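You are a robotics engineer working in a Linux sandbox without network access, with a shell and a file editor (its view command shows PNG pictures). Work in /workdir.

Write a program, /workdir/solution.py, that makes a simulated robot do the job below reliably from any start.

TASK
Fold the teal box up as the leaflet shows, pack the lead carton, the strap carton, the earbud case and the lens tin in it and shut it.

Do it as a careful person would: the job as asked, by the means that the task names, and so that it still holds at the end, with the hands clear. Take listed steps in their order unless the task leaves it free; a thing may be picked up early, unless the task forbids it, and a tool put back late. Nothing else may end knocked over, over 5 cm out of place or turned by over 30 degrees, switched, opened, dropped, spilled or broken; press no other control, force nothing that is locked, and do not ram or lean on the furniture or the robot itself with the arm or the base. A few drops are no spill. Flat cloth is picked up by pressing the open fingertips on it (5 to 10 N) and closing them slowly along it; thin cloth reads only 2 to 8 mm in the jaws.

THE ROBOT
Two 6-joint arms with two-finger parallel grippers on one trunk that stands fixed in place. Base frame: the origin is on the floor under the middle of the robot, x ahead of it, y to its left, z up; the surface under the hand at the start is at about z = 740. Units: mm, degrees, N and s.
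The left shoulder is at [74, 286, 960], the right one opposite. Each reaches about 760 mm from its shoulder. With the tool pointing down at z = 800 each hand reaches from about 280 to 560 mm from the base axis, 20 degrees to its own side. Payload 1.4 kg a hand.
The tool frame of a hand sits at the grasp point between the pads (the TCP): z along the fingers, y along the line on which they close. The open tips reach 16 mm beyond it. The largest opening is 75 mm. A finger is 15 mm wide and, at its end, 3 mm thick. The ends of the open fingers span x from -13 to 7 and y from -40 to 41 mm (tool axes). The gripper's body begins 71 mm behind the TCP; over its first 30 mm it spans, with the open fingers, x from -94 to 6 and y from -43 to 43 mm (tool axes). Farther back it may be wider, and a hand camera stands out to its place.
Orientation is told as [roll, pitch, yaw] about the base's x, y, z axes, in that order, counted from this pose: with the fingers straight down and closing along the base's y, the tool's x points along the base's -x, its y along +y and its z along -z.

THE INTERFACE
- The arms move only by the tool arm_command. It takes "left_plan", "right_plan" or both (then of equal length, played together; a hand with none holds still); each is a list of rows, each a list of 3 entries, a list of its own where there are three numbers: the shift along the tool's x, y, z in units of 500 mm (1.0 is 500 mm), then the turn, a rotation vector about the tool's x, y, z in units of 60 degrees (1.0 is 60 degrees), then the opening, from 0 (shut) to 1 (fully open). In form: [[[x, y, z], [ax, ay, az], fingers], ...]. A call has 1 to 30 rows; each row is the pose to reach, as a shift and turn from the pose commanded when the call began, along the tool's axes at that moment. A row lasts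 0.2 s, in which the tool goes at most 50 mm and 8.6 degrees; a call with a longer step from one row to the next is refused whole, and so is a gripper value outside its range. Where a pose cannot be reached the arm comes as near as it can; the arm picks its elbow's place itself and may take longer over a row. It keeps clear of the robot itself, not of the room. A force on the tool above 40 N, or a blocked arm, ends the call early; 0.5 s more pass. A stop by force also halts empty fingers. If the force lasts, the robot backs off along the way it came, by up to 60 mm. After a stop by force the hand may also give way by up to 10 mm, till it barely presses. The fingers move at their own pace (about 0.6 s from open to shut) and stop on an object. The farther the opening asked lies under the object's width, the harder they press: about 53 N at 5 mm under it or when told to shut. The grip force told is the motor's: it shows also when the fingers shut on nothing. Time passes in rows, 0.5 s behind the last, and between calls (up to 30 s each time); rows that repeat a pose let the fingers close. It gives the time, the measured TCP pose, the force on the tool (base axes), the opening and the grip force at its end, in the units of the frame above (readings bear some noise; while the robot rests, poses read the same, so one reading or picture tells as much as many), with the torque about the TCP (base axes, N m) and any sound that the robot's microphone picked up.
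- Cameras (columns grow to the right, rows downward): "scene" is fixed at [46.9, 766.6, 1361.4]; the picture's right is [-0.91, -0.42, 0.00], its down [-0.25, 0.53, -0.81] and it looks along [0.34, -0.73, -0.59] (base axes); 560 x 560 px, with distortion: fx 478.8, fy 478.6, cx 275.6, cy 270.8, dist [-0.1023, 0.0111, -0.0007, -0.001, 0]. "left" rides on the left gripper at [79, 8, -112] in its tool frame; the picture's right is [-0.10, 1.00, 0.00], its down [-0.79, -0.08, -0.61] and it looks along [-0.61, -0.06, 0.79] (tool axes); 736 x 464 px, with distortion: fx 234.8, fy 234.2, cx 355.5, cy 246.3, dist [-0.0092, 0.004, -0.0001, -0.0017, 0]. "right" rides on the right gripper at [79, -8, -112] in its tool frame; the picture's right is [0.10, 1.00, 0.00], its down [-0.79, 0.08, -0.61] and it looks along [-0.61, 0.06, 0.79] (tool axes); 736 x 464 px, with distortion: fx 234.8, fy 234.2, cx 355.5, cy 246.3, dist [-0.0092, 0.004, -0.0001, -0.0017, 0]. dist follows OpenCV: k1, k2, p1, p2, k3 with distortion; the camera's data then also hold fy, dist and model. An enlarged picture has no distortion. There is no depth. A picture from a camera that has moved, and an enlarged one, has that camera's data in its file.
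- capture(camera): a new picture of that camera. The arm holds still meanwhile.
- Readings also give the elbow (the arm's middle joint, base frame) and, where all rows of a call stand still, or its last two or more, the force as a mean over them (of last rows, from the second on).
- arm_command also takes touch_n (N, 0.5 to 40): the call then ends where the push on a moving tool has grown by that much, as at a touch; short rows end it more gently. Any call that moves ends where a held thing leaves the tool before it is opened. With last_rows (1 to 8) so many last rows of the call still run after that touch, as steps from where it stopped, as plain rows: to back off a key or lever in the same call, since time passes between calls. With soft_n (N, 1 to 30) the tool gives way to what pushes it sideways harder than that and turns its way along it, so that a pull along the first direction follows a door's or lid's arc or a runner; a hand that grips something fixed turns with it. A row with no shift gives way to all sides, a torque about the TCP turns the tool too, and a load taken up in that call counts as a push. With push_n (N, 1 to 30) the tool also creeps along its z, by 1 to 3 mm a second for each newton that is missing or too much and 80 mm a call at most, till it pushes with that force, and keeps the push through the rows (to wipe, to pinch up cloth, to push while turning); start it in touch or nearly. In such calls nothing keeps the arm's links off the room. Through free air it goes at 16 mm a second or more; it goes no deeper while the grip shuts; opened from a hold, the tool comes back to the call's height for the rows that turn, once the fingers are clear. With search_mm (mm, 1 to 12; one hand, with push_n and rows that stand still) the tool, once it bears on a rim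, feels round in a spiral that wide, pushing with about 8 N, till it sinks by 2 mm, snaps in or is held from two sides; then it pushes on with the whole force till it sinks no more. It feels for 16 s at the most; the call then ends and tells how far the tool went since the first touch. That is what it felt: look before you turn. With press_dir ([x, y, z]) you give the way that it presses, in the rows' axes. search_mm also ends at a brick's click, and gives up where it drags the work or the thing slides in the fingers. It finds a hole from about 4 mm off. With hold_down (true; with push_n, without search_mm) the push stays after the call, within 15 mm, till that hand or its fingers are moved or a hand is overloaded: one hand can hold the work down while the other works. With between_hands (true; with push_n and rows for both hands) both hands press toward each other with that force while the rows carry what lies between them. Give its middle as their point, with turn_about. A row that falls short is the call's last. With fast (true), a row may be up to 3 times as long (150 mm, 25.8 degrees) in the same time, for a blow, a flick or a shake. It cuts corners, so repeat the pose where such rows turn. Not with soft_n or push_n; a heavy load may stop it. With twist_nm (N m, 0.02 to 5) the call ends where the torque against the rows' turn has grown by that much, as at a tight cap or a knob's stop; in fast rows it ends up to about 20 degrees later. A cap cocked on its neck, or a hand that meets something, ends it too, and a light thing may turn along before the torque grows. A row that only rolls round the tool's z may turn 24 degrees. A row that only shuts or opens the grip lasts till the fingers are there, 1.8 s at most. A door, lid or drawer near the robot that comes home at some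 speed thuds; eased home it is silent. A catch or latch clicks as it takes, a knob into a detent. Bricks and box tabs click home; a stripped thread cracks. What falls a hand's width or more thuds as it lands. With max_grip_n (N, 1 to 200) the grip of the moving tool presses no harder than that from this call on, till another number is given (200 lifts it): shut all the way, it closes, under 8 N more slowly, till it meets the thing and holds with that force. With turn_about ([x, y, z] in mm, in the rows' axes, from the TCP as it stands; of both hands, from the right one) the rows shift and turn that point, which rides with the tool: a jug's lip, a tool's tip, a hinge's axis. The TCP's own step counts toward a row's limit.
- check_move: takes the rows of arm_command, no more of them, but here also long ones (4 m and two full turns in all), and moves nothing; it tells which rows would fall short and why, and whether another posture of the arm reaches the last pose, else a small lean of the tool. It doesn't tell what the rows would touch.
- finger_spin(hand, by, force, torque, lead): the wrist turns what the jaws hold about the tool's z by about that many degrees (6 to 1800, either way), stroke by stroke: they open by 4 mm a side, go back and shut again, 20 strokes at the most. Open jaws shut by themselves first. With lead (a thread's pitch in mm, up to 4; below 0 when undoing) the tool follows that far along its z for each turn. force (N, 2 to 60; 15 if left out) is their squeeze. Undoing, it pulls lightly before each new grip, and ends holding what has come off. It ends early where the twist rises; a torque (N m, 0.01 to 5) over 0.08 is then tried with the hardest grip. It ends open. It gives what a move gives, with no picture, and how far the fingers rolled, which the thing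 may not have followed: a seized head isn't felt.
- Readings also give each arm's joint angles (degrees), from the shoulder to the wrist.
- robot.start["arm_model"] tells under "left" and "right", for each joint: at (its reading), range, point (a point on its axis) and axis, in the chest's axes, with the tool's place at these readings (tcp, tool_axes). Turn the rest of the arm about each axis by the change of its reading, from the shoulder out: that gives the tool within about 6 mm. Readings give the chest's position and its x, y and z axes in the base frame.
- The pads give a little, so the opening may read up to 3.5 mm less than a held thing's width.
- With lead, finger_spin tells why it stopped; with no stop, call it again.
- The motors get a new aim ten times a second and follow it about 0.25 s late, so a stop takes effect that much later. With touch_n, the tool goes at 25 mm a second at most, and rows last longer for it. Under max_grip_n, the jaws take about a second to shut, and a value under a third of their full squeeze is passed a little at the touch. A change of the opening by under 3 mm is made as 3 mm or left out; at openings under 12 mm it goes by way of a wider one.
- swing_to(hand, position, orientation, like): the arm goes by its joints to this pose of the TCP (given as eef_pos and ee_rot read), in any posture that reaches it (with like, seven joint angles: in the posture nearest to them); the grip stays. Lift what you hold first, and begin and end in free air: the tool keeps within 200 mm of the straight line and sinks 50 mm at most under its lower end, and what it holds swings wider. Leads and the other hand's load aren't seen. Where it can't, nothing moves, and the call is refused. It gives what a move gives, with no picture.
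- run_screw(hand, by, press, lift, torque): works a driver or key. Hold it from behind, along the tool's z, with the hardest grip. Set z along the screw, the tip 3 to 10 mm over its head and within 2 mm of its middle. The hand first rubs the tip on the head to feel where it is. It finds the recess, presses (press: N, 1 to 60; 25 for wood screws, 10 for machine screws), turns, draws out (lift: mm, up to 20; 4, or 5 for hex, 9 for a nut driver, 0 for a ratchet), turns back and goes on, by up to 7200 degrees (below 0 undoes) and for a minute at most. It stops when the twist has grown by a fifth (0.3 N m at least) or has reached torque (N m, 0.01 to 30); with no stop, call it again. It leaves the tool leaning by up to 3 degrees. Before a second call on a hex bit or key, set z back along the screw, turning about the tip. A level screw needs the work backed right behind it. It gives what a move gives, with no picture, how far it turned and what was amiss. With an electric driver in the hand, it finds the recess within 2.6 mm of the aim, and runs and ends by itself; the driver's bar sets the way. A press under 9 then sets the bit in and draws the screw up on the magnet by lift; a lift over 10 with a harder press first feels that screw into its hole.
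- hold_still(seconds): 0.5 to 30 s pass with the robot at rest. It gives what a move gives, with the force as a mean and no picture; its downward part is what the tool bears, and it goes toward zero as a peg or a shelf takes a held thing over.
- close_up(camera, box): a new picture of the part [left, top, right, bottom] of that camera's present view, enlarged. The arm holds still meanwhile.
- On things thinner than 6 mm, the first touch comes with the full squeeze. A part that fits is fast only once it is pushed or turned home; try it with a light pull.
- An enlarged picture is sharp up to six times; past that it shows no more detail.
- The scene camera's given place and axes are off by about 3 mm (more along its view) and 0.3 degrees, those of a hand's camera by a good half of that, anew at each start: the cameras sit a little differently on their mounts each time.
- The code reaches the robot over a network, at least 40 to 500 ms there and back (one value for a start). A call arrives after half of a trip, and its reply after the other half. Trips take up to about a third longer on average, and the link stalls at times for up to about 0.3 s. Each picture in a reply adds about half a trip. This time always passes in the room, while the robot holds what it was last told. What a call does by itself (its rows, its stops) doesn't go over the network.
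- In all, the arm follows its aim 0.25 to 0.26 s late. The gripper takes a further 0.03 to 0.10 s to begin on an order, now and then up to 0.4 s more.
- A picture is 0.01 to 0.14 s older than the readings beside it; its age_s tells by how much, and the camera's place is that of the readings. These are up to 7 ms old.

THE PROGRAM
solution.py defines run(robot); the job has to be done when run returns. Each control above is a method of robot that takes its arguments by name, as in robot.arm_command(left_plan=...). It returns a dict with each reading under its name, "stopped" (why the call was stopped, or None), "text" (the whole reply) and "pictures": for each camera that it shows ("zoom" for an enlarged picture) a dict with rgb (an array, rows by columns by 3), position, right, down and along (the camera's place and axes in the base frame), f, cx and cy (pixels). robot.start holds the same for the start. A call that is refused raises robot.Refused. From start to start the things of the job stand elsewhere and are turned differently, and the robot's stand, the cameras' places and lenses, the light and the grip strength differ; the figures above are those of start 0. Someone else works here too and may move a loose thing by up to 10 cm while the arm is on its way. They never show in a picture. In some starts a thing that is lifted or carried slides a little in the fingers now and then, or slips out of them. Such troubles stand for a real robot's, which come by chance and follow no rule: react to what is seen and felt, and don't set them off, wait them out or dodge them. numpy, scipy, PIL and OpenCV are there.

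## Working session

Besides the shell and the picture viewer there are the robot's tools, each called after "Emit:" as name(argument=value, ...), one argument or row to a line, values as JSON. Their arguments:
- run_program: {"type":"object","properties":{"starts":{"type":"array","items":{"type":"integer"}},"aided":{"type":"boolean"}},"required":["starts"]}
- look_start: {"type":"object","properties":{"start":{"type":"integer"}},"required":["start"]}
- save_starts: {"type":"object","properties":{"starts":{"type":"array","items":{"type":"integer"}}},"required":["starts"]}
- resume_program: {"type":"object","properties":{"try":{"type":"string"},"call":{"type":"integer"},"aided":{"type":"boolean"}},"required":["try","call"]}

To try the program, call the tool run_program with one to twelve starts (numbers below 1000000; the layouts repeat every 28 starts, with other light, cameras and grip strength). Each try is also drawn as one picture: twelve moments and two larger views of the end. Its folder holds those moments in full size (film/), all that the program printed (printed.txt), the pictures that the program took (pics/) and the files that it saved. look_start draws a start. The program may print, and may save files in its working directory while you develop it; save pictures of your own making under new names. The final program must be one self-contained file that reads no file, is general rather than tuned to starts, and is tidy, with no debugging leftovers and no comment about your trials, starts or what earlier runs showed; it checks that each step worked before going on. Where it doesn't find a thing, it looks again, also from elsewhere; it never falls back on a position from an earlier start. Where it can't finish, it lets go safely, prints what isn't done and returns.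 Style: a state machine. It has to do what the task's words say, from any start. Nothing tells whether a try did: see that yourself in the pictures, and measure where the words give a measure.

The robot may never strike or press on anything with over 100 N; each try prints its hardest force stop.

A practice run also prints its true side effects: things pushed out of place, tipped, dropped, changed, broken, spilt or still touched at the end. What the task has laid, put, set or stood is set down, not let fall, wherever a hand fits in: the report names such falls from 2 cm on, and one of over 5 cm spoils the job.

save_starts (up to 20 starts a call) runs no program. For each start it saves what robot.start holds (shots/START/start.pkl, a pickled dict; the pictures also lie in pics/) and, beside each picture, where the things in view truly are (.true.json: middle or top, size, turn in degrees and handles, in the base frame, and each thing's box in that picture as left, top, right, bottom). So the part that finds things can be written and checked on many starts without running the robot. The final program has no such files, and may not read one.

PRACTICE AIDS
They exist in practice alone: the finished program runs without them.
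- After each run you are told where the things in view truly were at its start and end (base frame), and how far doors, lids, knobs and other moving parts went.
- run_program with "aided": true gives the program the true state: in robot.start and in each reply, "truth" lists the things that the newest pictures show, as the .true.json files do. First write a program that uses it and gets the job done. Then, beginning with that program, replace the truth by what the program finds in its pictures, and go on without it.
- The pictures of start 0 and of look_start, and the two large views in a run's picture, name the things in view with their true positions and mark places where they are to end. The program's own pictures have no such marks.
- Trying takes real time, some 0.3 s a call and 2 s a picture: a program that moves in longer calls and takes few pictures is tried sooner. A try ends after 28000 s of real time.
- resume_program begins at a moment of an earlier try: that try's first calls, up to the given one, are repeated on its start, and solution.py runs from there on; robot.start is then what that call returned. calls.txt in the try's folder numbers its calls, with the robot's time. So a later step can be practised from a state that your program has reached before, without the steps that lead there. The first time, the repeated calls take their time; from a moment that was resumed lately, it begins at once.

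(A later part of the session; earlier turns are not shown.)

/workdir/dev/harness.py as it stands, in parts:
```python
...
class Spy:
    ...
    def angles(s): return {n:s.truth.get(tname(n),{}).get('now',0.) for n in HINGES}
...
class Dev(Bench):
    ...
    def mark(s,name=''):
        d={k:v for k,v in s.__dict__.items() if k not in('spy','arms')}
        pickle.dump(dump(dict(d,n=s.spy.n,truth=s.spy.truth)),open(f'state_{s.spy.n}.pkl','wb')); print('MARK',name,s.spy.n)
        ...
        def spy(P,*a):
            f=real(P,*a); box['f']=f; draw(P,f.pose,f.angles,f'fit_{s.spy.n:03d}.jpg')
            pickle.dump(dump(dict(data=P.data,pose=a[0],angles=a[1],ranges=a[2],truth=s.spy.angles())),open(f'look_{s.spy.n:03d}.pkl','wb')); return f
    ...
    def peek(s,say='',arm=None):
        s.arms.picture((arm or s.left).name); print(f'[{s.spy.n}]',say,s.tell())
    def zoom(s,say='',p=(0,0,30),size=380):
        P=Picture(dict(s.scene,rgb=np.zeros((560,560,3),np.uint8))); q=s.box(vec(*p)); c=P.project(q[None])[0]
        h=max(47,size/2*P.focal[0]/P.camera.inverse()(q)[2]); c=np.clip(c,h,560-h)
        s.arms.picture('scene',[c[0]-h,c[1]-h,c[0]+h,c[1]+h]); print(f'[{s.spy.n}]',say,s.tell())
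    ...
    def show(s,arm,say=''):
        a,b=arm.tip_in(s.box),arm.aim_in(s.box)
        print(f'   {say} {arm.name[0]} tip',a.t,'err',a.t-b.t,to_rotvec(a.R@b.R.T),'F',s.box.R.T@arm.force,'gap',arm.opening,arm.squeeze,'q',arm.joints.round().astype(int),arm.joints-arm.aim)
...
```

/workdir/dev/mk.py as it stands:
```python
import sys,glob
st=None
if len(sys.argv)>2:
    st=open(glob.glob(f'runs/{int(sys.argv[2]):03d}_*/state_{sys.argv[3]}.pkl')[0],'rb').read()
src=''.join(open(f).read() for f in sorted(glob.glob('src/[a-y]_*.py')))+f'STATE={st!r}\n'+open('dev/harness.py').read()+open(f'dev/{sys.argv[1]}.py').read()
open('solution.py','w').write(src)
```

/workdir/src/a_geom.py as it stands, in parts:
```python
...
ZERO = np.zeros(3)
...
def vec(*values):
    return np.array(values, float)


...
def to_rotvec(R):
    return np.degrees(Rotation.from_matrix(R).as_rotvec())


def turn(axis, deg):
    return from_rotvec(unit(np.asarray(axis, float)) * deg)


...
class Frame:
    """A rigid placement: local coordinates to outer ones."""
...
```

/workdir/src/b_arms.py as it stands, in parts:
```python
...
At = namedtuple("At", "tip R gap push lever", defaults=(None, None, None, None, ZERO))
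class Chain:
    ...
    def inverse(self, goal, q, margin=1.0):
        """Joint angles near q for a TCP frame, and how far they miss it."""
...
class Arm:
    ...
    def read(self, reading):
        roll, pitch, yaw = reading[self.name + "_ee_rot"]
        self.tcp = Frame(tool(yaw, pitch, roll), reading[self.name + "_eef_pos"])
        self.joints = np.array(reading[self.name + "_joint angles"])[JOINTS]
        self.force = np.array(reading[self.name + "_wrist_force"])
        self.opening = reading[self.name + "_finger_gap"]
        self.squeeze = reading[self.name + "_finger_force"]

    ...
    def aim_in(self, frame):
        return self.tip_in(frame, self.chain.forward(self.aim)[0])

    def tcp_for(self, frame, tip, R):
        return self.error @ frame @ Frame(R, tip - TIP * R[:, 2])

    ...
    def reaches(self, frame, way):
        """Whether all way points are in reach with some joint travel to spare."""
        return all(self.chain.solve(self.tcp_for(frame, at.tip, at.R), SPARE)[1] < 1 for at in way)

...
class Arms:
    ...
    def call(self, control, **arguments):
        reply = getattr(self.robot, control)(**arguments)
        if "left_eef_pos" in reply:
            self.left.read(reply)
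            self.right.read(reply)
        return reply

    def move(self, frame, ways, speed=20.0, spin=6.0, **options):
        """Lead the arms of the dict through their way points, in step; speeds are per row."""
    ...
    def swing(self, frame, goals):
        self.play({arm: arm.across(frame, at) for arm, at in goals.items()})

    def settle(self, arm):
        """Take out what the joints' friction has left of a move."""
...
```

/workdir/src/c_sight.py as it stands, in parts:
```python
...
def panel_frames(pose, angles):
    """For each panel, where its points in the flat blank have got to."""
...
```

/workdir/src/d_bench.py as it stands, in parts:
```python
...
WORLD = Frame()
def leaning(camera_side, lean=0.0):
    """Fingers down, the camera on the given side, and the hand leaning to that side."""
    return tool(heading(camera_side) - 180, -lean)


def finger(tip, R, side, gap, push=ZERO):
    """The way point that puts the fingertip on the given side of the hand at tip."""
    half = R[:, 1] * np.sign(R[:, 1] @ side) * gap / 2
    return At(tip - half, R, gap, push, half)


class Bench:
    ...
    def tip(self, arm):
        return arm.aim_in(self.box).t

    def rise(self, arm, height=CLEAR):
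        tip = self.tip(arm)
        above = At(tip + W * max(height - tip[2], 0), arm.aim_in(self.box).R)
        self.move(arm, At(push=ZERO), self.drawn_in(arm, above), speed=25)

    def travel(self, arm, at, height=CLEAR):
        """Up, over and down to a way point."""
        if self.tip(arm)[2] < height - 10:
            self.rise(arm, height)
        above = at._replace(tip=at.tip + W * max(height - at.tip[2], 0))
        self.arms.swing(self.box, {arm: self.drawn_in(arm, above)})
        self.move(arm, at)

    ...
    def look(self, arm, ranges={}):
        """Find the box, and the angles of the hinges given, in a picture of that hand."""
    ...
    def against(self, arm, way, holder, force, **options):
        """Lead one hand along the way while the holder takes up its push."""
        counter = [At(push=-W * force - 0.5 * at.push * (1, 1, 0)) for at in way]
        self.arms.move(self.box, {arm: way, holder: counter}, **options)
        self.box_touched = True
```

```bash
cd /workdir; cat > dev/e28.py <<'E'
def run(robot):
    G=Dev(robot); R=G.right; L=G.left; arm=R
    G.angles.update(front=49,top=5,inner=32)
    def at(a,t,i,r,tilt,gap,N,off=0):
        fr=panel_frames(WORLD,{**G.angles,'front':a,'top':t,'inner':i})['inner']
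        n=fr.R@-W
        return finger(fr(vec(0,-136.3-r,0))+n*(off+1.5),turn(-U,-tilt)@leaning(G.near,0),V,gap,-n*N)
    a,t,i=(G.angles[k] for k in('front','top','inner'))
    G.travel(R,at(a,t,i,60,20,56,0,15)); G.look(R)
    G.move(R,at(a,t,i,38,20,56,0,12)); G.arms.settle(R); G.peek('ready',R); G.show(R)
    for w in ([(a,t,i,38,20,56,0),(62,6,40,38,20,56,1.5),(75,8,50,38,20,56,3)],[(83,11,62,38,20,56,4),(88,15,75,38,20,56,5)],[(90,20,85,38,15,54,7),(90,28,90,39,10,50,10)],[(90,40,90,42,5,45,13)]):
        G.against(R,[at(*x) for x in w],L,20,speed=4,spin=3); G.peek(str(w[-1]),R); G.show(R)
    G.zoom(); G.mark()
    for gap in (35,25,15,0):
        G.move(R,*[At(vec(0,-78.5+max(gap,10)/2,26),leaning(G.near,0),gap,-W*8)]*4,speed=3); G.peek(f'gap {gap}',R); G.show(R); print([l for l in G.spy.last['text'].splitlines() if 'sound' in l])
    G.arms.call('hold_still',seconds=3); G.peek('held',R); G.show(R); G.zoom(); G.mark()
    G.move(R,*[At(gap=30,push=ZERO)]*3); G.peek('open',R); G.rise(R); G.peek('up',R); G.zoom(); G.mark()
E
python3 dev/mk.py e28 65 294
```

```text
(no output)
```

Emit:
resume_program(
  try="065_start26",
  call=294,
  aided=true,
)

```text
start 26: the program crashed; ended at 584 s after 18 calls; force stops 0; side effects: order box is still touched; order box front is still touched; order box inner is still touched; picture: runs/066_start26/film.png
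truly, at the start (base frame, mm): teal box middle [451.0, 101.0, 741.0], turned 1.0 degrees; lead carton middle [348.0, -240.0, 750.0], turned 31.0 degrees; teal box inside top [451.0, 102.0, 743.0], turned 1.0 degrees; strap carton middle [307.0, -84.0, 748.0], turned 18.0 degrees; earbud case middle [502.0, -375.0, 750.0], turned 60.0 degrees; lens tin middle [497.0, -198.0, 749.0], turned 52.0 degrees; teal box left front ear middle [331.0, -5.0, 741.0], turned to -0.0 degrees (shut 90.0, open 0.0); teal box left side middle [328.0, 98.0, 741.0], turned to 0.0 degrees (shut 90.0, open 0.0); teal box front wall middle [454.0, -3.0, 741.0], turned to -0.0 degrees (shut 90.0, open 0.0); teal box left back ear middle [326.0, 200.0, 741.0], turned to 0.0 degrees (shut 90.0, open 0.0); teal box wall top middle [455.0, -32.0, 741.0], turned to -0.0 degrees (shut 90.0, open 0.0); teal box inner wall middle [455.0, -62.0, 741.0], turned to -0.0 degrees (shut 90.0, open 0.0); teal box back wall middle [449.0, 204.0, 741.0], turned to -0.0 degrees (shut 90.0, open 0.0); yellow lead middle [337.0, -535.0, 742.0]; small yellow plug middle [457.0, -511.0, 744.0], turned -90.0 degrees; teal box left lid wing middle [334.0, 302.0, 741.0], turned to 0.0 degrees (shut 90.0, open 0.0)
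truly, at the end (base frame, mm): teal box middle [377.0, 4.0, 741.0], turned -8.0 degrees; lead carton middle [348.0, -240.0, 750.0], turned 31.0 degrees; teal box inside top [378.0, 5.0, 743.0], turned -8.0 degrees; strap carton middle [234.0, -187.0, 748.0], turned -9.0 degrees; earbud case middle [502.0, -375.0, 750.0], turned 60.0 degrees; lens tin middle [497.0, -198.0, 749.0], turned 52.0 degrees; teal box inner wall middle [369.0, -58.0, 777.0], turned to 128.8 degrees (shut 90.0, open 0.0); teal box front wall middle [367.0, -72.0, 768.0], turned to 90.5 degrees (shut 90.0, open 0.0); teal box wall top middle [368.0, -70.0, 798.0], turned to 27.2 degrees (shut 90.0, open 0.0); teal box back wall middle [391.0, 106.0, 742.0], turned to 0.3 degrees (shut 90.0, open 0.0); teal box left back ear middle [320.0, 86.0, 769.0], turned to 87.7 degrees (shut 90.0, open 0.0); teal box left front ear middle [300.0, -60.0, 769.0], turned to 90.0 degrees (shut 90.0, open 0.0); teal box right front ear middle [436.0, -78.0, 769.0], turned to 89.9 degrees (shut 90.0, open 0.0); teal box right back ear middle [455.0, 71.0, 769.0], turned to 83.5 degrees (shut 90.0, open 0.0); teal box left side middle [281.0, 16.0, 768.0], turned to 88.0 degrees (shut 90.0, open 0.0); teal box right side middle [474.0, -9.0, 768.0], turned to 87.4 degrees (shut 90.0, open 0.0)
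truly, parts that move: teal box left front ear turns from 90 (shut) to 0 (open) degrees: -0 at the start, -0 to 90.1 on the way, 90 at the end; teal box left side turns from 90 (shut) to 0 (open) degrees: 0 at the start, 0 to 88 on the way, 88 at the end; teal box front wall turns from 90 (shut) to 0 (open) degrees: -0 at the start, -0 to 90.5 on the way, 90.5 at the end; teal box left back ear turns from 90 (shut) to 0 (open) degrees: 0 at the start, 0 to 87.8 on the way, 87.7 at the end; teal box wall top turns from 90 (shut) to 0 (open) degrees: -0 at the start, -0 to 27.2 on the way, 27.2 at the end; teal box inner wall turns from 90 (shut) to 0 (open) degrees: -0 at the start, -0 to 129.7 on the way, 128.8 at the end; teal box back wall turns from 90 (shut) to 0 (open) degrees: -0 at the start, -0 to 0.9 on the way, 0.3 at the end; teal box left lid wing turns from 90 (shut) to 0 (open) degrees: 0 at the start, 0 to 0 on the way, 0 at the end
.5 -0.1] F [-3.  -2.4  1.8] gap 56.0 0.0 q [ 23  26 110  33  72  33] [ 0.2  0.1  0.2 -1.2 -0.4  0.4]
[304] (88, 15, 75, 38, 20, 56, 5) front=89 top=15 inner=64 LS=88 LFE=90 LBE=88 RS=82 RFE=90 RBE=84 [377   4 741] -7.0 
    r tip [  2.2 -63.8  54.7] err [ 2.2  1.7 -0.7] [ 0.2 -0.3  0.1] F [-2.4 -1.9  4.9] gap 56.0 0.9 q [ 27  31 107  29  73  36] [ 0.   0.2 -0.3 -0.3  0.   0. ]
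[306] (90, 28, 90, 39, 10, 50, 10) front=88 top=15 inner=116 LS=88 LFE=89 LBE=88 RS=86 RFE=89 RBE=84 [377   4 741] -8.0 
    r tip [  0.9 -73.4  30.3] err [  0.9 -11.   -9.8] [-2.4  0.5 -0.4] F [-0.3  2.4  3.9] gap 50.8 2.0 q [30 38 99 38 83 38] [-0.6  1.4 -0.1  0.6  1.6 -0.4]
[308] (90, 40, 90, 42, 5, 45, 13) front=90 top=20 inner=130 LS=88 LFE=90 LBE=88 RS=87 RFE=90 RBE=84 [377   4 741] -8.0 
    r tip [  0.5 -78.9  22.9] err [  0.5 -18.1  -9.7] [-3.4  0.6 -0.2] F [-1.6  4.2  6.5] gap 45.5 2.8 q [32 41 95 43 88 39] [-1.   1.3  0.3  1.2  2.2 -0.9]
[309]  front=90 top=21 inner=130 LS=88 LFE=90 LBE=88 RS=87 RFE=90 RBE=84 [377   4 741] -8.0 
MARK  309
[311] gap 35 front=90 top=18 inner=127 LS=88 LFE=90 LBE=88 RS=87 RFE=90 RBE=84 [377   4 741] -8.0 
    r tip [ -0.5 -61.2  14.4] err [ -0.5  -0.2 -11.6] [-0.3  0.4 -0.1] F [-2.9 -1.4  2.3] gap 35.5 0.5 q [34 45 90 45 89 42] [ 0.   1.7 -0.  -1.2 -0.   0.2]
[]
Traceback (most recent call last):
  File "solution.py", line 1072, in run
    G.move(R,*[At(vec(0,-78.5+max(gap,10)/2,26),leaning(G.near,0),gap,-W*8)]*4,speed=3); G.peek(f'gap {gap}',R); G.show(R); print([l for l in G.spy.last['text'].splitlines() if 'sound' in l])
    ~~~~~~^^^^^^^^^^^^^^^^^^^^^^^^^^^^^^^^^^^^^^^^^^^^^^^^^^^^^^^^^^^^^^^^^^^^^^^^^^^^^
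  File "solution.py", line 643, in move
    self.arms.move(self.box, {arm: way}, **options)
    ~~~~~~~~~~~~~~^^^^^^^^^^^^^^^^^^^^^^^^^^^^^^^^^
  File "solution.py", line 266, in move
    self.play({arm: arm.along(frame, own, counts) for arm, own in stations.items()}, **options)
    ~~~~~~~~~^^^^^^^^^^^^^^^^^^^^^^^^^^^^^^^^^^^^^^^^^^^^^^^^^^^^^^^^^^^^^^^^^^^^^^^^^^^^^^^^^^
  File "solution.py", line 306, in play
    raise Trouble(f"a move ended early: {reply['stopped'] or why[0]}")
<run_path>.Trouble: a move ended early: stopped in row 3 (right hand): the held thing left the tool; the commanded pose is now the measured one
```

```bash
cd /workdir; cat > dev/e28.py <<'E'
def snd(G): return [l for l in G.spy.last['text'].splitlines() if 'sound' in l.lower() or 'click' in l]
def run(robot):
    G=Dev(robot); R=G.right; L=G.left; arm=R
    G.angles.update(front=49,top=5,inner=32)
    def at(a,t,i,r,tilt,gap,N,off=0):
        fr=panel_frames(WORLD,{**G.angles,'front':a,'top':t,'inner':i})['inner']
        n=fr.R@-W
        return finger(fr(vec(0,-136.3-r,0))+n*(off+1.5),turn(-U,-tilt)@leaning(G.near,0),V,gap,-n*N)
    a,t,i=(G.angles[k] for k in('front','top','inner'))
    G.travel(R,at(a,t,i,60,20,56,0,15)); G.look(R)
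    G.move(R,at(a,t,i,38,20,56,0,12)); G.arms.settle(R)
    for w in ([(a,t,i,38,20,56,0),(62,6,40,38,20,56,1.5),(75,8,50,38,20,56,3),(83,11,62,38,20,56,3),(88,15,75,38,20,56,4)],[(90,15,95,38,15,52,4),(90,15,110,38,8,44,4),(90,18,125,40,0,38,4)]):
        G.move(R,*[at(*x) for x in w],speed=5,spin=3); G.peek(str(w[-1]),R); G.show(R)
    G.mark()
    try: G.move(R,At(vec(0,-73.4,20),leaning(G.near,0),0.,ZERO),At(),At(),At(),At(),speed=3)
    except Trouble as e: print(e)
    print(snd(G)); G.peek(f'pinched',R); G.show(R)
    G.arms.call('hold_still',seconds=5); print(snd(G)); G.peek('held',R); G.show(R); G.zoom(p=(0,-70,30),size=260); G.mark()
    G.move(R,*[At(gap=50,push=ZERO)]*3); print(snd(G)); G.peek('open',R); G.rise(R); G.peek('up',R); G.zoom(p=(0,-70,30),size=260); G.mark()
E
python3 dev/mk.py e28 65 294
```

```text
(no output)
```

Emit:
resume_program(
  try="065_start26",
  call=294,
  aided=true,
)

```text
start 26: the program ran to its end; ended at 591 s after 19 calls; force stops 0; side effects: order box is still touched; picture: runs/067_start26/film.png
truly, at the start (base frame, mm): teal box middle [451.0, 101.0, 741.0], turned 1.0 degrees; lead carton middle [348.0, -240.0, 750.0], turned 31.0 degrees; teal box inside top [451.0, 102.0, 743.0], turned 1.0 degrees; strap carton middle [307.0, -84.0, 748.0], turned 18.0 degrees; earbud case middle [502.0, -375.0, 750.0], turned 60.0 degrees; lens tin middle [497.0, -198.0, 749.0], turned 52.0 degrees; teal box left front ear middle [331.0, -5.0, 741.0], turned to -0.0 degrees (shut 90.0, open 0.0); teal box left side middle [328.0, 98.0, 741.0], turned to 0.0 degrees (shut 90.0, open 0.0); teal box front wall middle [454.0, -3.0, 741.0], turned to -0.0 degrees (shut 90.0, open 0.0); teal box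 left back ear middle [326.0, 200.0, 741.0], turned to 0.0 degrees (shut 90.0, open 0.0); teal box wall top middle [455.0, -32.0, 741.0], turned to -0.0 degrees (shut 90.0, open 0.0); teal box inner wall middle [455.0, -62.0, 741.0], turned to -0.0 degrees (shut 90.0, open 0.0); teal box back wall middle [449.0, 204.0, 741.0], turned to -0.0 degrees (shut 90.0, open 0.0); yellow lead middle [337.0, -535.0, 742.0]; small yellow plug middle [457.0, -511.0, 744.0], turned -90.0 degrees; teal box left lid wing middle [334.0, 302.0, 741.0], turned to 0.0 degrees (shut 90.0, open 0.0)
truly, at the end (base frame, mm): teal box middle [377.0, 4.0, 741.0], turned -7.0 degrees; lead carton middle [348.0, -240.0, 750.0], turned 31.0 degrees; teal box inside top [378.0, 5.0, 743.0], turned -7.0 degrees; strap carton middle [234.0, -187.0, 748.0], turned -9.0 degrees; earbud case middle [502.0, -375.0, 750.0], turned 60.0 degrees; lens tin middle [497.0, -198.0, 749.0], turned 52.0 degrees; teal box back wall middle [391.0, 106.0, 742.0], turned to 0.2 degrees (shut 90.0, open 0.0); teal box left back ear middle [320.0, 86.0, 769.0], turned to 87.7 degrees (shut 90.0, open 0.0); teal box right back ear middle [455.0, 71.0, 769.0], turned to 83.5 degrees (shut 90.0, open 0.0); teal box inner wall middle [366.0, -82.0, 802.0], turned to 72.4 degrees (shut 90.0, open 0.0); teal box wall top middle [363.0, -105.0, 787.0], turned to 29.0 degrees (shut 90.0, open 0.0); teal box left side middle [281.0, 16.0, 768.0], turned to 88.2 degrees (shut 90.0, open 0.0); teal box front wall middle [365.0, -89.0, 763.0], turned to 52.1 degrees (shut 90.0, open 0.0); teal box right side middle [474.0, -9.0, 768.0], turned to 87.7 degrees (shut 90.0, open 0.0); teal box left front ear middle [300.0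, -61.0, 769.0], turned to 88.3 degrees (shut 90.0, open 0.0); teal box right front ear middle [435.0, -80.0, 769.0], turned to 85.6 degrees (shut 90.0, open 0.0)
truly, parts that move: teal box left front ear turns from 90 (shut) to 0 (open) degrees: -0 at the start, -0 to 90 on the way, 88.3 at the end; teal box left side turns from 90 (shut) to 0 (open) degrees: 0 at the start, 0 to 88.2 on the way, 88.2 at the end; teal box front wall turns from 90 (shut) to 0 (open) degrees: -0 at the start, -0 to 90.6 on the way, 52.1 at the end; teal box left back ear turns from 90 (shut) to 0 (open) degrees: 0 at the start, 0 to 87.8 on the way, 87.7 at the end; teal box wall top turns from 90 (shut) to 0 (open) degrees: -0 at the start, -0 to 54.7 on the way, 29 at the end; teal box inner wall turns from 90 (shut) to 0 (open) degrees: -0 at the start, -0 to 126 on the way, 72.4 at the end; teal box back wall turns from 90 (shut) to 0 (open) degrees: -0 at the start, -0 to 0.3 on the way, 0.2 at the end; teal box left lid wing turns from 90 (shut) to 0 (open) degrees: 0 at the start, 0 to 0 on the way, 0 at the end
[301] (88, 15, 75, 38, 20, 56, 4) front=90 top=14 inner=61 LS=88 LFE=90 LBE=88 RS=82 RFE=91 RBE=84 [377   4 741] -7.0 
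    r tip [  1.6 -64.   56.3] err [1.6 1.5 1. ] [ 0.4 -0.3 -0.1] F [-2.4 -1.8  4.6] gap 56.0 0.6 q [ 27  31 107  29  72  36] [ 0.  -0.1 -0.  -0.4 -0.1  0.2]
[303] (90, 18, 125, 40, 0, 38, 4) front=89 top=16 inner=111 LS=88 LFE=90 LBE=88 RS=84 RFE=89 RBE=84 [377   4 741] -7.0 
    r tip [  0.6 -66.7  34.9] err [0.6 0.6 4.5] [ 0.5  0.3 -0.2] F [-2.   0.7  4.2] gap 39.8 1.1 q [33 41 91 47 88 41] [-0.3 -0.4 -0.4  0.8 -0.7 -0.1]
MARK  303
[]
[305] pinched front=90 top=36 inner=126 LS=88 LFE=90 LBE=88 RS=86 RFE=90 RBE=84 [377   4 741] -7.0 
    r tip [  2.1 -69.5  34.2] err [ 2.1  3.9 14.2] [ 0.9  0.3 -0.5] F [ 0.2 -0.5  9.5] gap 12.5 56.8 q [33 41 91 46 88 41] [-0.3 -1.1 -1.7  2.5 -0.9  0.3]
[]
[307] held front=91 top=55 inner=123 LS=88 LFE=90 LBE=88 RS=88 RFE=90 RBE=84 [377   4 741] -7.0 
    r tip [  1.9 -71.5  33.8] err [ 1.9  2.  13.8] [ 0.8  0.2 -0.3] F [ 1.2  2.2 10.4] gap 8.0 56.3 q [32 41 92 46 88 40] [-0.4 -1.3 -1.2  2.2 -0.8 -0. ]
[308]  front=91 top=55 inner=123 LS=88 LFE=90 LBE=88 RS=88 RFE=90 RBE=84 [377   4 741] -7.0 
MARK  308
[]
[310] open front=84 top=35 inner=94 LS=88 LFE=89 LBE=88 RS=88 RFE=89 RBE=84 [377   4 741] -7.0 
[312] up front=52 top=29 inner=72 LS=88 LFE=88 LBE=88 RS=88 RFE=86 RBE=84 [377   4 741] -7.0 
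[313]  front=52 top=29 inner=72 LS=88 LFE=88 LBE=88 RS=88 RFE=86 RBE=84 [377   4 741] -7.0 
MARK  313
```

```bash
cd /workdir; python3 - <<'E'
import json,glob
print(open('runs/067_start26/calls.txt').read()[-700:])
E
cat > dev/e29.py <<'E'
def snd(G): return [l for l in G.spy.last['text'].splitlines() if 'sound' in l.lower() or 'click' in l]
def run(robot):
    G=Dev(robot); R=G.right; L=G.left; arm=R
    def mv(say,*w,**o):
        try: G.move(R,*w,**o)
        except Trouble as e: print(e)
        s=snd(G); G.peek(f'{say} {s}',R); G.show(R)
    def hold():
        G.arms.call('hold_still',seconds=5); s=snd(G); G.peek(f'held {s}',R); G.show(R)
    print(R.aim_in(G.box).t); print(G.spy.robot.start['text'])
    Rr=leaning(G.near,0)
    mv('open',At(vec(0,-72,34),Rr,20.,ZERO),At(),At(),At(vec(0,-72,10)),At(),speed=4)
    mv('pinch low',*[At(gap=0.)]*5); hold(); G.mark()
    mv('open',At(vec(0,-73,10),Rr,14.,ZERO),At(),At(),At(vec(0,-73,40)),At(),speed=4)
    mv('light',*[At(gap=0.)]*7,max_grip_n=14)
    mv('slide',At(push=-W*25),At(vec(0,-73,12)),At(),speed=2); hold(); G.mark()
E
python3 dev/mk.py e29 67 308
```

```text
45.5 s capture
283 548.1 s arm_command
284 548.3 s capture
285 550.1 s arm_command
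286 550.3 s capture
287 556.1 s hold_still
288 556.2 s capture
289 559.3 s arm_command
290 559.4 s capture
291 561.0 s arm_command
292 562.4 s arm_command
293 562.5 s capture
294 563.4 s close_up
295 565.2 s arm_command
296 566.3 s arm_command
297 566.5 s capture
298 567.6 s arm_command
299 568.8 s arm_command
300 574.3 s arm_command
301 574.5 s capture
302 577.1 s arm_command
303 577.3 s capture
304 579.9 s arm_command
305 580.1 s capture
306 585.9 s hold_still
307 586.0 s capture
308 586.3 s close_up
309 588.5 s arm_command
310 588.7 s capture
311 590.5 s arm_command
312 590.7 s capture
313 591.0 s close_up
```

Emit:
resume_program(
  try="067_start26",
  call=308,
  aided=true,
)

```text
start 26: the program ran to its end; ended at 615 s after 14 calls; force stops 0; side effects: order box is still touched; order box front is still touched; order box inner is still touched; picture: runs/068_start26/film.png
truly, at the start (base frame, mm): teal box middle [451.0, 101.0, 741.0], turned 1.0 degrees; lead carton middle [348.0, -240.0, 750.0], turned 31.0 degrees; teal box inside top [451.0, 102.0, 743.0], turned 1.0 degrees; strap carton middle [307.0, -84.0, 748.0], turned 18.0 degrees; earbud case middle [502.0, -375.0, 750.0], turned 60.0 degrees; lens tin middle [497.0, -198.0, 749.0], turned 52.0 degrees; teal box left front ear middle [331.0, -5.0, 741.0], turned to -0.0 degrees (shut 90.0, open 0.0); teal box left side middle [328.0, 98.0, 741.0], turned to 0.0 degrees (shut 90.0, open 0.0); teal box front wall middle [454.0, -3.0, 741.0], turned to -0.0 degrees (shut 90.0, open 0.0); teal box left back ear middle [326.0, 200.0, 741.0], turned to 0.0 degrees (shut 90.0, open 0.0); teal box wall top middle [455.0, -32.0, 741.0], turned to -0.0 degrees (shut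 90.0, open 0.0); teal box inner wall middle [455.0, -62.0, 741.0], turned to -0.0 degrees (shut 90.0, open 0.0); teal box back wall middle [449.0, 204.0, 741.0], turned to -0.0 degrees (shut 90.0, open 0.0); yellow lead middle [337.0, -535.0, 742.0]; small yellow plug middle [457.0, -511.0, 744.0], turned -90.0 degrees; teal box left lid wing middle [334.0, 302.0, 741.0], turned to 0.0 degrees (shut 90.0, open 0.0)
truly, at the end (base frame, mm): teal box middle [377.0, 3.0, 741.0], turned -8.0 degrees; lead carton middle [348.0, -240.0, 750.0], turned 31.0 degrees; teal box inside top [378.0, 5.0, 743.0], turned -8.0 degrees; strap carton middle [234.0, -187.0, 748.0], turned -9.0 degrees; earbud case middle [502.0, -375.0, 750.0], turned 60.0 degrees; lens tin middle [497.0, -198.0, 749.0], turned 52.0 degrees; teal box front wall middle [367.0, -72.0, 768.0], turned to 90.5 degrees (shut 90.0, open 0.0); teal box inner wall middle [368.0, -66.0, 772.0], turned to 118.8 degrees (shut 90.0, open 0.0); teal box wall top middle [368.0, -69.0, 796.0], turned to 60.8 degrees (shut 90.0, open 0.0); teal box back wall middle [391.0, 106.0, 741.0], turned to 0.2 degrees (shut 90.0, open 0.0); teal box left back ear middle [320.0, 86.0, 769.0], turned to 87.7 degrees (shut 90.0, open 0.0); teal box right front ear middle [435.0, -78.0, 769.0], turned to 90.0 degrees (shut 90.0, open 0.0); teal box left front ear middle [300.0, -60.0, 769.0], turned to 90.0 degrees (shut 90.0, open 0.0); teal box right back ear middle [455.0, 70.0, 769.0], turned to 83.4 degrees (shut 90.0, open 0.0); teal box left side middle [281.0, 16.0, 768.0], turned to 88.5 degrees (shut 90.0, open 0.0); teal box right side middle [474.0, -10.0, 768.0], turned to 88.5 degrees (shut 90.0, open 0.0)
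truly, parts that move: teal box left front ear turns from 90 (shut) to 0 (open) degrees: -0 at the start, -0 to 90 on the way, 90 at the end; teal box left side turns from 90 (shut) to 0 (open) degrees: 0 at the start, 0 to 88.5 on the way, 88.5 at the end; teal box front wall turns from 90 (shut) to 0 (open) degrees: -0 at the start, -0 to 90.6 on the way, 90.5 at the end; teal box left back ear turns from 90 (shut) to 0 (open) degrees: 0 at the start, 0 to 87.8 on the way, 87.7 at the end; teal box wall top turns from 90 (shut) to 0 (open) degrees: -0 at the start, -0 to 60.8 on the way, 60.8 at the end; teal box inner wall turns from 90 (shut) to 0 (open) degrees: -0 at the start, -0 to 126 on the way, 118.8 at the end; teal box back wall turns from 90 (shut) to 0 (open) degrees: -0 at the start, -0 to 5 on the way, 0.2 at the end; teal box left lid wing turns from 90 (shut) to 0 (open) degrees: 0 at the start, 0 to 0 on the way, 0 at the end
[ -0.  -73.4  20. ]
5.60 times; it has an f, cx and cy of its own
[310] open [] front=90 top=44 inner=118 LS=88 LFE=90 LBE=88 RS=88 RFE=90 RBE=84 [377   4 741] -7.0 
    r tip [  4.7 -66.3  17.4] err [4.7 5.7 7.4] [ 1.3 -0.7 -0. ] F [ 0.3 -0.5  4.8] gap 18.8 2.3 q [33 43 92 42 89 41] [-0.  -0.7 -0.8  0.2 -0.6  0. ]
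[312] pinch low [] front=90 top=58 inner=122 LS=88 LFE=90 LBE=88 RS=88 RFE=90 RBE=84 [377   4 741] -7.0 
    r tip [  4.6 -70.5  15.7] err [4.6 1.5 5.7] [ 0.2 -0.8 -0.1] F [-0.6 -0.2  4.7] gap 8.2 42.6 q [33 43 93 43 90 41] [-0.1 -0.6 -0.6  0.5  0.3  0. ]
[314] held [] front=90 top=58 inner=121 LS=88 LFE=90 LBE=88 RS=88 RFE=90 RBE=83 [377   4 741] -7.0 
    r tip [  4.6 -70.6  15.6] err [4.6 1.4 5.6] [ 0.2 -0.8 -0.1] F [-1.4 -1.   7. ] gap 8.2 43.0 q [33 43 92 43 90 41] [-0.1 -0.6 -0.7  0.5  0.3  0. ]
MARK  314
[316] open [] front=90 top=51 inner=121 back=5 LS=88 LFE=90 LBE=88 RS=88 RFE=90 RBE=83 [377   4 748] -7.0 5
    r tip [  6.1 -69.1  31.7] err [ 6.2  4.  -8.3] [ 0.8 -0.7 -0.2] F [ 0.1  2.  -4.2] gap 13.0 2.4 q [33 41 91 45 89 40] [-0.2  1.3 -0.4 -2.  -0.2 -0. ]
[318] light [] front=90 top=55 inner=122 back=5 LS=88 LFE=90 LBE=88 RS=88 RFE=90 RBE=83 [377   4 747] -8.0 5
    r tip [  5.9 -70.1  32.5] err [ 5.9  2.9 -7.5] [ 0.5 -0.7 -0.1] F [ 0.9  2.3 -0.6] gap 10.0 20.1 q [33 41 91 46 89 40] [-0.2  1.2 -0.4 -1.6  0.  -0. ]
[320] slide [] front=90 top=61 inner=119 LS=88 LFE=90 LBE=88 RS=88 RFE=90 RBE=83 [377   3 741] -8.0 
    r tip [  5.  -74.3  -5. ] err [  5.   -1.2 -17. ] [-0.6 -1.2 -0.2] F [ 0.7  1.4 18.7] gap 9.2 15.4 q [33 46 94 39 90 41] [-0.   2.2  0.3 -2.9  1.2  0.2]
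[322] held [] front=90 top=61 inner=119 LS=88 LFE=90 LBE=88 RS=88 RFE=90 RBE=83 [377   3 741] -8.0 
    r tip [  5.3 -74.   -5.6] err [  5.3  -1.  -17.6] [-0.6 -1.2 -0.2] F [ 0.4  0.6 19.5] gap 9.0 14.0 q [33 46 94 39 90 41] [-0.   2.3  0.3 -3.   1.2  0.2]
MARK  322
```

```bash
cd /workdir; cat > dev/e30.py <<'E'
def snd(G): return [l for l in G.spy.last['text'].splitlines() if 'sound' in l.lower() or 'click' in l]
def check(G,arm,ats):
    back=arm.told.inverse(); rows=[]
    for at in ats:
        p=arm.tcp_for(G.box,at.tip,at.R)
        rows.append([(back(p.t)/500).tolist(),(to_rotvec(back.R@p.R)/60).tolist(),0.])
    return G.spy.check_move(**{arm.name+'_plan':rows})['text']
def run(robot):
    G=Dev(robot); R=G.right; L=G.left
    def mv(arm,say,*w,**o):
        try: G.move(arm,*w,**o)
        except Trouble as e: print(e)
        s=snd(G); G.peek(f'{say} {s}',R); G.show(arm)
    G.rise(L)
    G.move(R,At(vec(0,-72,34),leaning(G.near,0),24.,ZERO),At(),At(),At(vec(-50,-72,34),leaning(G.near,10)),At(vec(-50,-72,20)),speed=4)
    mv(R,'pinch',*[At(gap=0.)]*5); G.mark()
    first=True
    for name,Rf in (('cam under',lambda l:leaning(V,l)),('cam -u',lambda l:turn(U,-l)@leaning(-U,0)),('cam +u',lambda l:turn(U,-l)@leaning(U,0)),('cam over',lambda l:leaning(-V,-l))):
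        for lean in (15,30,45):
            out=[]
            for u in (80,50,20):
                at=At(vec(u,-73,58),Rf(lean))
                if not L.reaches(G.box,[at]): out.append('unreach'); continue
                t=check(G,L,[At(vec(u,20,130),Rf(lean)),at])
                if first: print(t); first=False
                i=t.find('short by'); out.append(('arm ' if 'other arm' in t else 'x ')+t[i+9:i+14] if i>0 else 'ok')
            print(name,lean,out)
E
python3 dev/mk.py e30 67 308
```

```text
(no output)
```

Emit:
resume_program(
  try="067_start26",
  call=308,
  aided=true,
)

```text
start 26: the program ran to its end; ended at 599 s after 17 calls; force stops 0; side effects: order box front is still touched; order box inner is still touched; picture: runs/069_start26/film.png
truly, at the start (base frame, mm): teal box middle [451.0, 101.0, 741.0], turned 1.0 degrees; lead carton middle [348.0, -240.0, 750.0], turned 31.0 degrees; teal box inside top [451.0, 102.0, 743.0], turned 1.0 degrees; strap carton middle [307.0, -84.0, 748.0], turned 18.0 degrees; earbud case middle [502.0, -375.0, 750.0], turned 60.0 degrees; lens tin middle [497.0, -198.0, 749.0], turned 52.0 degrees; teal box left front ear middle [331.0, -5.0, 741.0], turned to -0.0 degrees (shut 90.0, open 0.0); teal box left side middle [328.0, 98.0, 741.0], turned to 0.0 degrees (shut 90.0, open 0.0); teal box front wall middle [454.0, -3.0, 741.0], turned to -0.0 degrees (shut 90.0, open 0.0); teal box left back ear middle [326.0, 200.0, 741.0], turned to 0.0 degrees (shut 90.0, open 0.0); teal box wall top middle [455.0, -32.0, 741.0], turned to -0.0 degrees (shut 90.0, open 0.0); teal box inner wall middle [455.0, -62.0, 741.0], turned to -0.0 degrees (shut 90.0, open 0.0); teal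 box back wall middle [449.0, 204.0, 741.0], turned to -0.0 degrees (shut 90.0, open 0.0); yellow lead middle [337.0, -535.0, 742.0]; small yellow plug middle [457.0, -511.0, 744.0], turned -90.0 degrees; teal box left lid wing middle [334.0, 302.0, 741.0], turned to 0.0 degrees (shut 90.0, open 0.0)
truly, at the end (base frame, mm): teal box middle [336.0, 11.0, 742.0], turned -8.0 degrees; lead carton middle [348.0, -240.0, 750.0], turned 31.0 degrees; teal box inside top [336.0, 13.0, 743.0], turned -8.0 degrees; strap carton middle [234.0, -187.0, 748.0], turned -9.0 degrees; earbud case middle [502.0, -375.0, 750.0], turned 60.0 degrees; lens tin middle [497.0, -198.0, 749.0], turned 52.0 degrees; teal box wall top middle [325.0, -62.0, 796.0], turned to 57.1 degrees (shut 90.0, open 0.0); teal box inner wall middle [326.0, -59.0, 772.0], turned to 122.2 degrees (shut 90.0, open 0.0); teal box front wall middle [325.0, -65.0, 768.0], turned to 90.6 degrees (shut 90.0, open 0.0); teal box left front ear middle [258.0, -52.0, 769.0], turned to 90.0 degrees (shut 90.0, open 0.0); teal box right front ear middle [393.0, -71.0, 769.0], turned to 90.0 degrees (shut 90.0, open 0.0); teal box right back ear middle [414.0, 77.0, 770.0], turned to 83.3 degrees (shut 90.0, open 0.0); teal box left side middle [239.0, 24.0, 769.0], turned to 88.4 degrees (shut 90.0, open 0.0); teal box right side middle [432.0, -3.0, 769.0], turned to 88.3 degrees (shut 90.0, open 0.0); teal box back wall middle [350.0, 113.0, 742.0], turned to -0.6 degrees (shut 90.0, open 0.0); teal box left back ear middle [279.0, 94.0, 770.0], turned to 87.7 degrees (shut 90.0, open 0.0)
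truly, parts that move: teal box left front ear turns from 90 (shut) to 0 (open) degrees: -0 at the start, -0 to 90 on the way, 90 at the end; teal box left side turns from 90 (shut) to 0 (open) degrees: 0 at the start, 0 to 88.4 on the way, 88.4 at the end; teal box front wall turns from 90 (shut) to 0 (open) degrees: -0 at the start, -0 to 90.6 on the way, 90.6 at the end; teal box left back ear turns from 90 (shut) to 0 (open) degrees: 0 at the start, 0 to 87.7 on the way, 87.7 at the end; teal box wall top turns from 90 (shut) to 0 (open) degrees: -0 at the start, -0 to 57.1 on the way, 57.1 at the end; teal box inner wall turns from 90 (shut) to 0 (open) degrees: -0 at the start, -0 to 123.2 on the way, 122.2 at the end; teal box back wall turns from 90 (shut) to 0 (open) degrees: -0 at the start, -0.7 to 0.2 on the way, -0.6 at the end; teal box left lid wing turns from 90 (shut) to 0 (open) degrees: 0 at the start, 0 to 0 on the way, 0 at the end
[312] pinch [] front=91 top=57 inner=122 LS=88 LFE=90 LBE=88 RS=88 RFE=90 RBE=83 [336  11 742] -8.0 
    r tip [-42.6 -67.9  23.8] err [7.4 4.1 3.8] [ 0.7 -1.5 -0.8] F [ 0.4 -0.5  3.6] gap 8.0 57.3 q [ 42  30 113  28  98  50] [-0.1 -0.3 -0.5 -0.5  0.8  0.6]
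MARK  312
left hand would fall short: row 1, 2 (row 1: the arm would meet the other arm; short by 39.0 mm and 15.0 degrees; no clear posture reaches the last pose from here; it does with the tool turned by [-19.0, 23.0, -5.0] degrees about the base axes)
cam under 15 ['unreach', 'unreach', 'arm 39.0 ']
cam under 30 ['arm 69.0 ', 'arm 48.0 ', 'arm 32.0 ']
cam under 45 ['arm 56.0 ', 'arm 88.0 ', 'arm 117.0']
cam -u 15 ['unreach', 'unreach', 'arm 39.0 ']
cam -u 30 ['unreach', 'ok', 'arm 76.0 ']
cam -u 45 ['ok', 'ok', 'ok']
cam +u 15 ['unreach', 'unreach', 'unreach']
cam +u 30 ['unreach', 'unreach', 'unreach']
cam +u 45 ['unreach', 'unreach', 'unreach']
cam over 15 ['unreach', 'unreach', 'unreach']
cam over 30 ['unreach', 'unreach', 'unreach']
cam over 45 ['unreach', 'unreach', 'unreach']
```

```bash
cd /workdir; cat > dev/e31.py <<'E'
def snd(G): return [l for l in G.spy.last['text'].splitlines() if 'sound' in l.lower() or 'click' in l]
def run(robot):
    G=Dev(robot); R=G.right; L=G.left
    def mv(arm,say,*w,**o):
        try: G.move(arm,*w,**o)
        except Trouble as e: print(e)
        s=snd(G); G.peek(f'{say} {s}',R); G.show(arm)
    G.box=G.box@Frame(t=(-42,1,0)); G.angles.update(front=90,top=57,inner=123)
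    Rf=turn(U,-45)@leaning(-U,0)
    G.travel(L,At(vec(72,-30,95),Rf,0.)); G.look(L); G.look(L)
    G.move(L,At(vec(72,-72,70),Rf)); G.arms.settle(L); G.peek('',L); G.mark()
    for f in (5,15,25,33):
        mv(L,f'press {f}',At(vec(72,-72,61),Rf,push=-W*f),At(),At(),At(),speed=3)
    G.zoom(p=(30,-70,40),size=200); G.arms.call('hold_still',seconds=4); G.peek(str(snd(G)),R); G.mark()
    mv(L,'off',At(push=ZERO),At(vec(72,-50,90)))
    mv(R,'open',*[At(gap=40.)]*3)
E
python3 dev/mk.py e31 69 312
```

```text
(no output)
```

Emit:
resume_program(
  try="069_start26",
  call=312,
  aided=true,
)

```text
start 26: the program crashed; ended at 597 s after 1 calls; force stops 0; side effects: order box front is still touched; order box inner is still touched; picture: runs/070_start26/film.png
truly, at the start (base frame, mm): teal box middle [451.0, 101.0, 741.0], turned 1.0 degrees; lead carton middle [348.0, -240.0, 750.0], turned 31.0 degrees; teal box inside top [451.0, 102.0, 743.0], turned 1.0 degrees; strap carton middle [307.0, -84.0, 748.0], turned 18.0 degrees; earbud case middle [502.0, -375.0, 750.0], turned 60.0 degrees; lens tin middle [497.0, -198.0, 749.0], turned 52.0 degrees; teal box left front ear middle [331.0, -5.0, 741.0], turned to -0.0 degrees (shut 90.0, open 0.0); teal box left side middle [328.0, 98.0, 741.0], turned to 0.0 degrees (shut 90.0, open 0.0); teal box front wall middle [454.0, -3.0, 741.0], turned to -0.0 degrees (shut 90.0, open 0.0); teal box left back ear middle [326.0, 200.0, 741.0], turned to 0.0 degrees (shut 90.0, open 0.0); teal box wall top middle [455.0, -32.0, 741.0], turned to -0.0 degrees (shut 90.0, open 0.0); teal box inner wall middle [455.0, -62.0, 741.0], turned to -0.0 degrees (shut 90.0, open 0.0); teal box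 back wall middle [449.0, 204.0, 741.0], turned to -0.0 degrees (shut 90.0, open 0.0); yellow lead middle [337.0, -535.0, 742.0]; small yellow plug middle [457.0, -511.0, 744.0], turned -90.0 degrees; teal box left lid wing middle [334.0, 302.0, 741.0], turned to 0.0 degrees (shut 90.0, open 0.0)
truly, at the end (base frame, mm): teal box middle [336.0, 11.0, 742.0], turned -8.0 degrees; lead carton middle [348.0, -240.0, 750.0], turned 31.0 degrees; teal box inside top [336.0, 12.0, 743.0], turned -8.0 degrees; strap carton middle [234.0, -187.0, 748.0], turned -9.0 degrees; earbud case middle [502.0, -375.0, 750.0], turned 60.0 degrees; lens tin middle [497.0, -198.0, 749.0], turned 52.0 degrees; teal box wall top middle [325.0, -62.0, 796.0], turned to 57.0 degrees (shut 90.0, open 0.0); teal box inner wall middle [326.0, -59.0, 772.0], turned to 122.3 degrees (shut 90.0, open 0.0); teal box front wall middle [325.0, -65.0, 768.0], turned to 90.6 degrees (shut 90.0, open 0.0); teal box left front ear middle [258.0, -52.0, 769.0], turned to 90.0 degrees (shut 90.0, open 0.0); teal box right front ear middle [393.0, -71.0, 769.0], turned to 90.0 degrees (shut 90.0, open 0.0); teal box right back ear middle [414.0, 77.0, 770.0], turned to 83.3 degrees (shut 90.0, open 0.0); teal box left side middle [239.0, 24.0, 769.0], turned to 88.4 degrees (shut 90.0, open 0.0); teal box right side middle [432.0, -3.0, 769.0], turned to 88.3 degrees (shut 90.0, open 0.0); teal box back wall middle [350.0, 113.0, 742.0], turned to -0.6 degrees (shut 90.0, open 0.0); teal box left back ear middle [279.0, 94.0, 770.0], turned to 87.7 degrees (shut 90.0, open 0.0)
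truly, parts that move: teal box left front ear turns from 90 (shut) to 0 (open) degrees: -0 at the start, -0 to 90 on the way, 90 at the end; teal box left side turns from 90 (shut) to 0 (open) degrees: 0 at the start, 0 to 88.4 on the way, 88.4 at the end; teal box front wall turns from 90 (shut) to 0 (open) degrees: -0 at the start, -0 to 90.6 on the way, 90.6 at the end; teal box left back ear turns from 90 (shut) to 0 (open) degrees: 0 at the start, 0 to 87.7 on the way, 87.7 at the end; teal box wall top turns from 90 (shut) to 0 (open) degrees: -0 at the start, -0 to 57 on the way, 57 at the end; teal box inner wall turns from 90 (shut) to 0 (open) degrees: -0 at the start, -0 to 123.2 on the way, 122.3 at the end; teal box back wall turns from 90 (shut) to 0 (open) degrees: -0 at the start, -0.7 to 0.2 on the way, -0.6 at the end; teal box left lid wing turns from 90 (shut) to 0 (open) degrees: 0 at the start, 0 to 0 on the way, 0 at the end
Traceback (most recent call last):
  File "solution.py", line 1067, in run
    G.travel(L,At(vec(72,-30,95),Rf,0.)); G.look(L); G.look(L)
    ~~~~~~~~^^^^^^^^^^^^^^^^^^^^^^^^^^^^
  File "solution.py", line 658, in travel
    self.arms.swing(self.box, {arm: self.drawn_in(arm, above)})
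    ~~~~~~~~~~~~~~~^^^^^^^^^^^^^^^^^^^^^^^^^^^^^^^^^^^^^^^^^^^^
  File "solution.py", line 269, in swing
    self.play({arm: arm.across(frame, at) for arm, at in goals.items()})
    ~~~~~~~~~^^^^^^^^^^^^^^^^^^^^^^^^^^^^^^^^^^^^^^^^^^^^^^^^^^^^^^^^^^^
  File "solution.py", line 306, in play
    raise Trouble(f"a move ended early: {reply['stopped'] or why[0]}")
<run_path>.Trouble: a move ended early: left hand out of reach, approached as far as the arm can: row 1 (row 1: the arm would meet the other arm; short by 7.0 mm and 3.0 degrees)
```

```bash
cd /workdir; python3 - <<'E'
import cv2,glob,numpy as np
fs=[sorted(glob.glob('runs/067_start26/pics/*zoom.png'))[0],sorted(glob.glob('runs/061_start26/pics/*zoom.png'))[-1],sorted(glob.glob('runs/065_start26/pics/*zoom.png'))[-1]]
ims=[cv2.resize(cv2.imread(f),(430,430),interpolation=cv2.INTER_AREA) for f in fs]
cv2.imwrite('tmp/a.png',((np.hstack(ims)/255.)**.7*255).astype(np.uint8))
E
```

```text
(no output)
```

View /workdir/tmp/a.png

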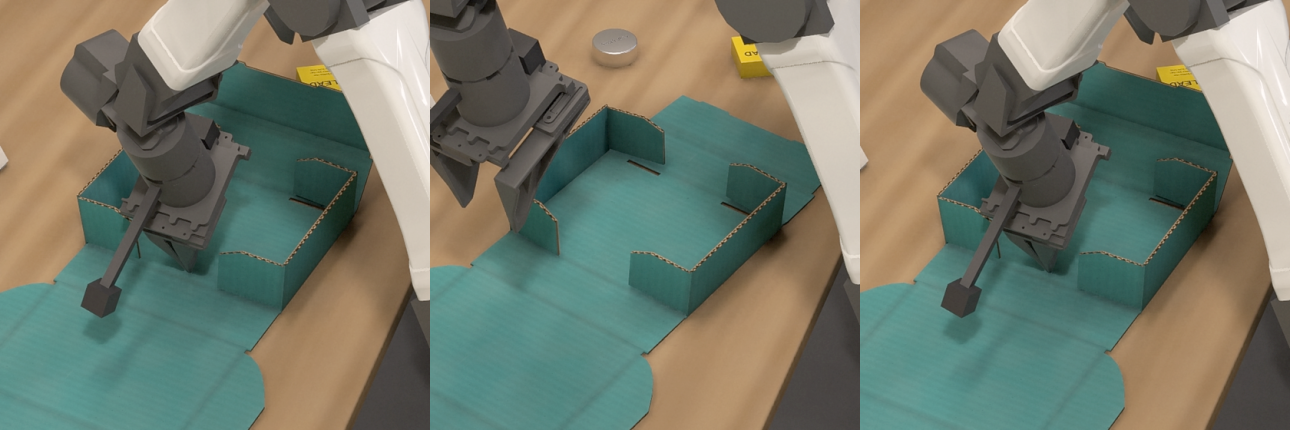

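```bash
cd /workdir; python3 - <<'E'
s=open('dev/e31.py').read()
s=s.replace("    G.travel(L,At(vec(72,-30,95),Rf,0.))","    G.move(L,At(G.tip(L)+V*80)); G.arms.swing(G.box,{L:At(vec(72,90,120),Rf,0.)}); G.move(L,At(vec(72,-30,95),Rf,0.))")
open('dev/e31.py','w').write(s)
E
python3 dev/mk.py e31 69 312
```

```text
(no output)
```

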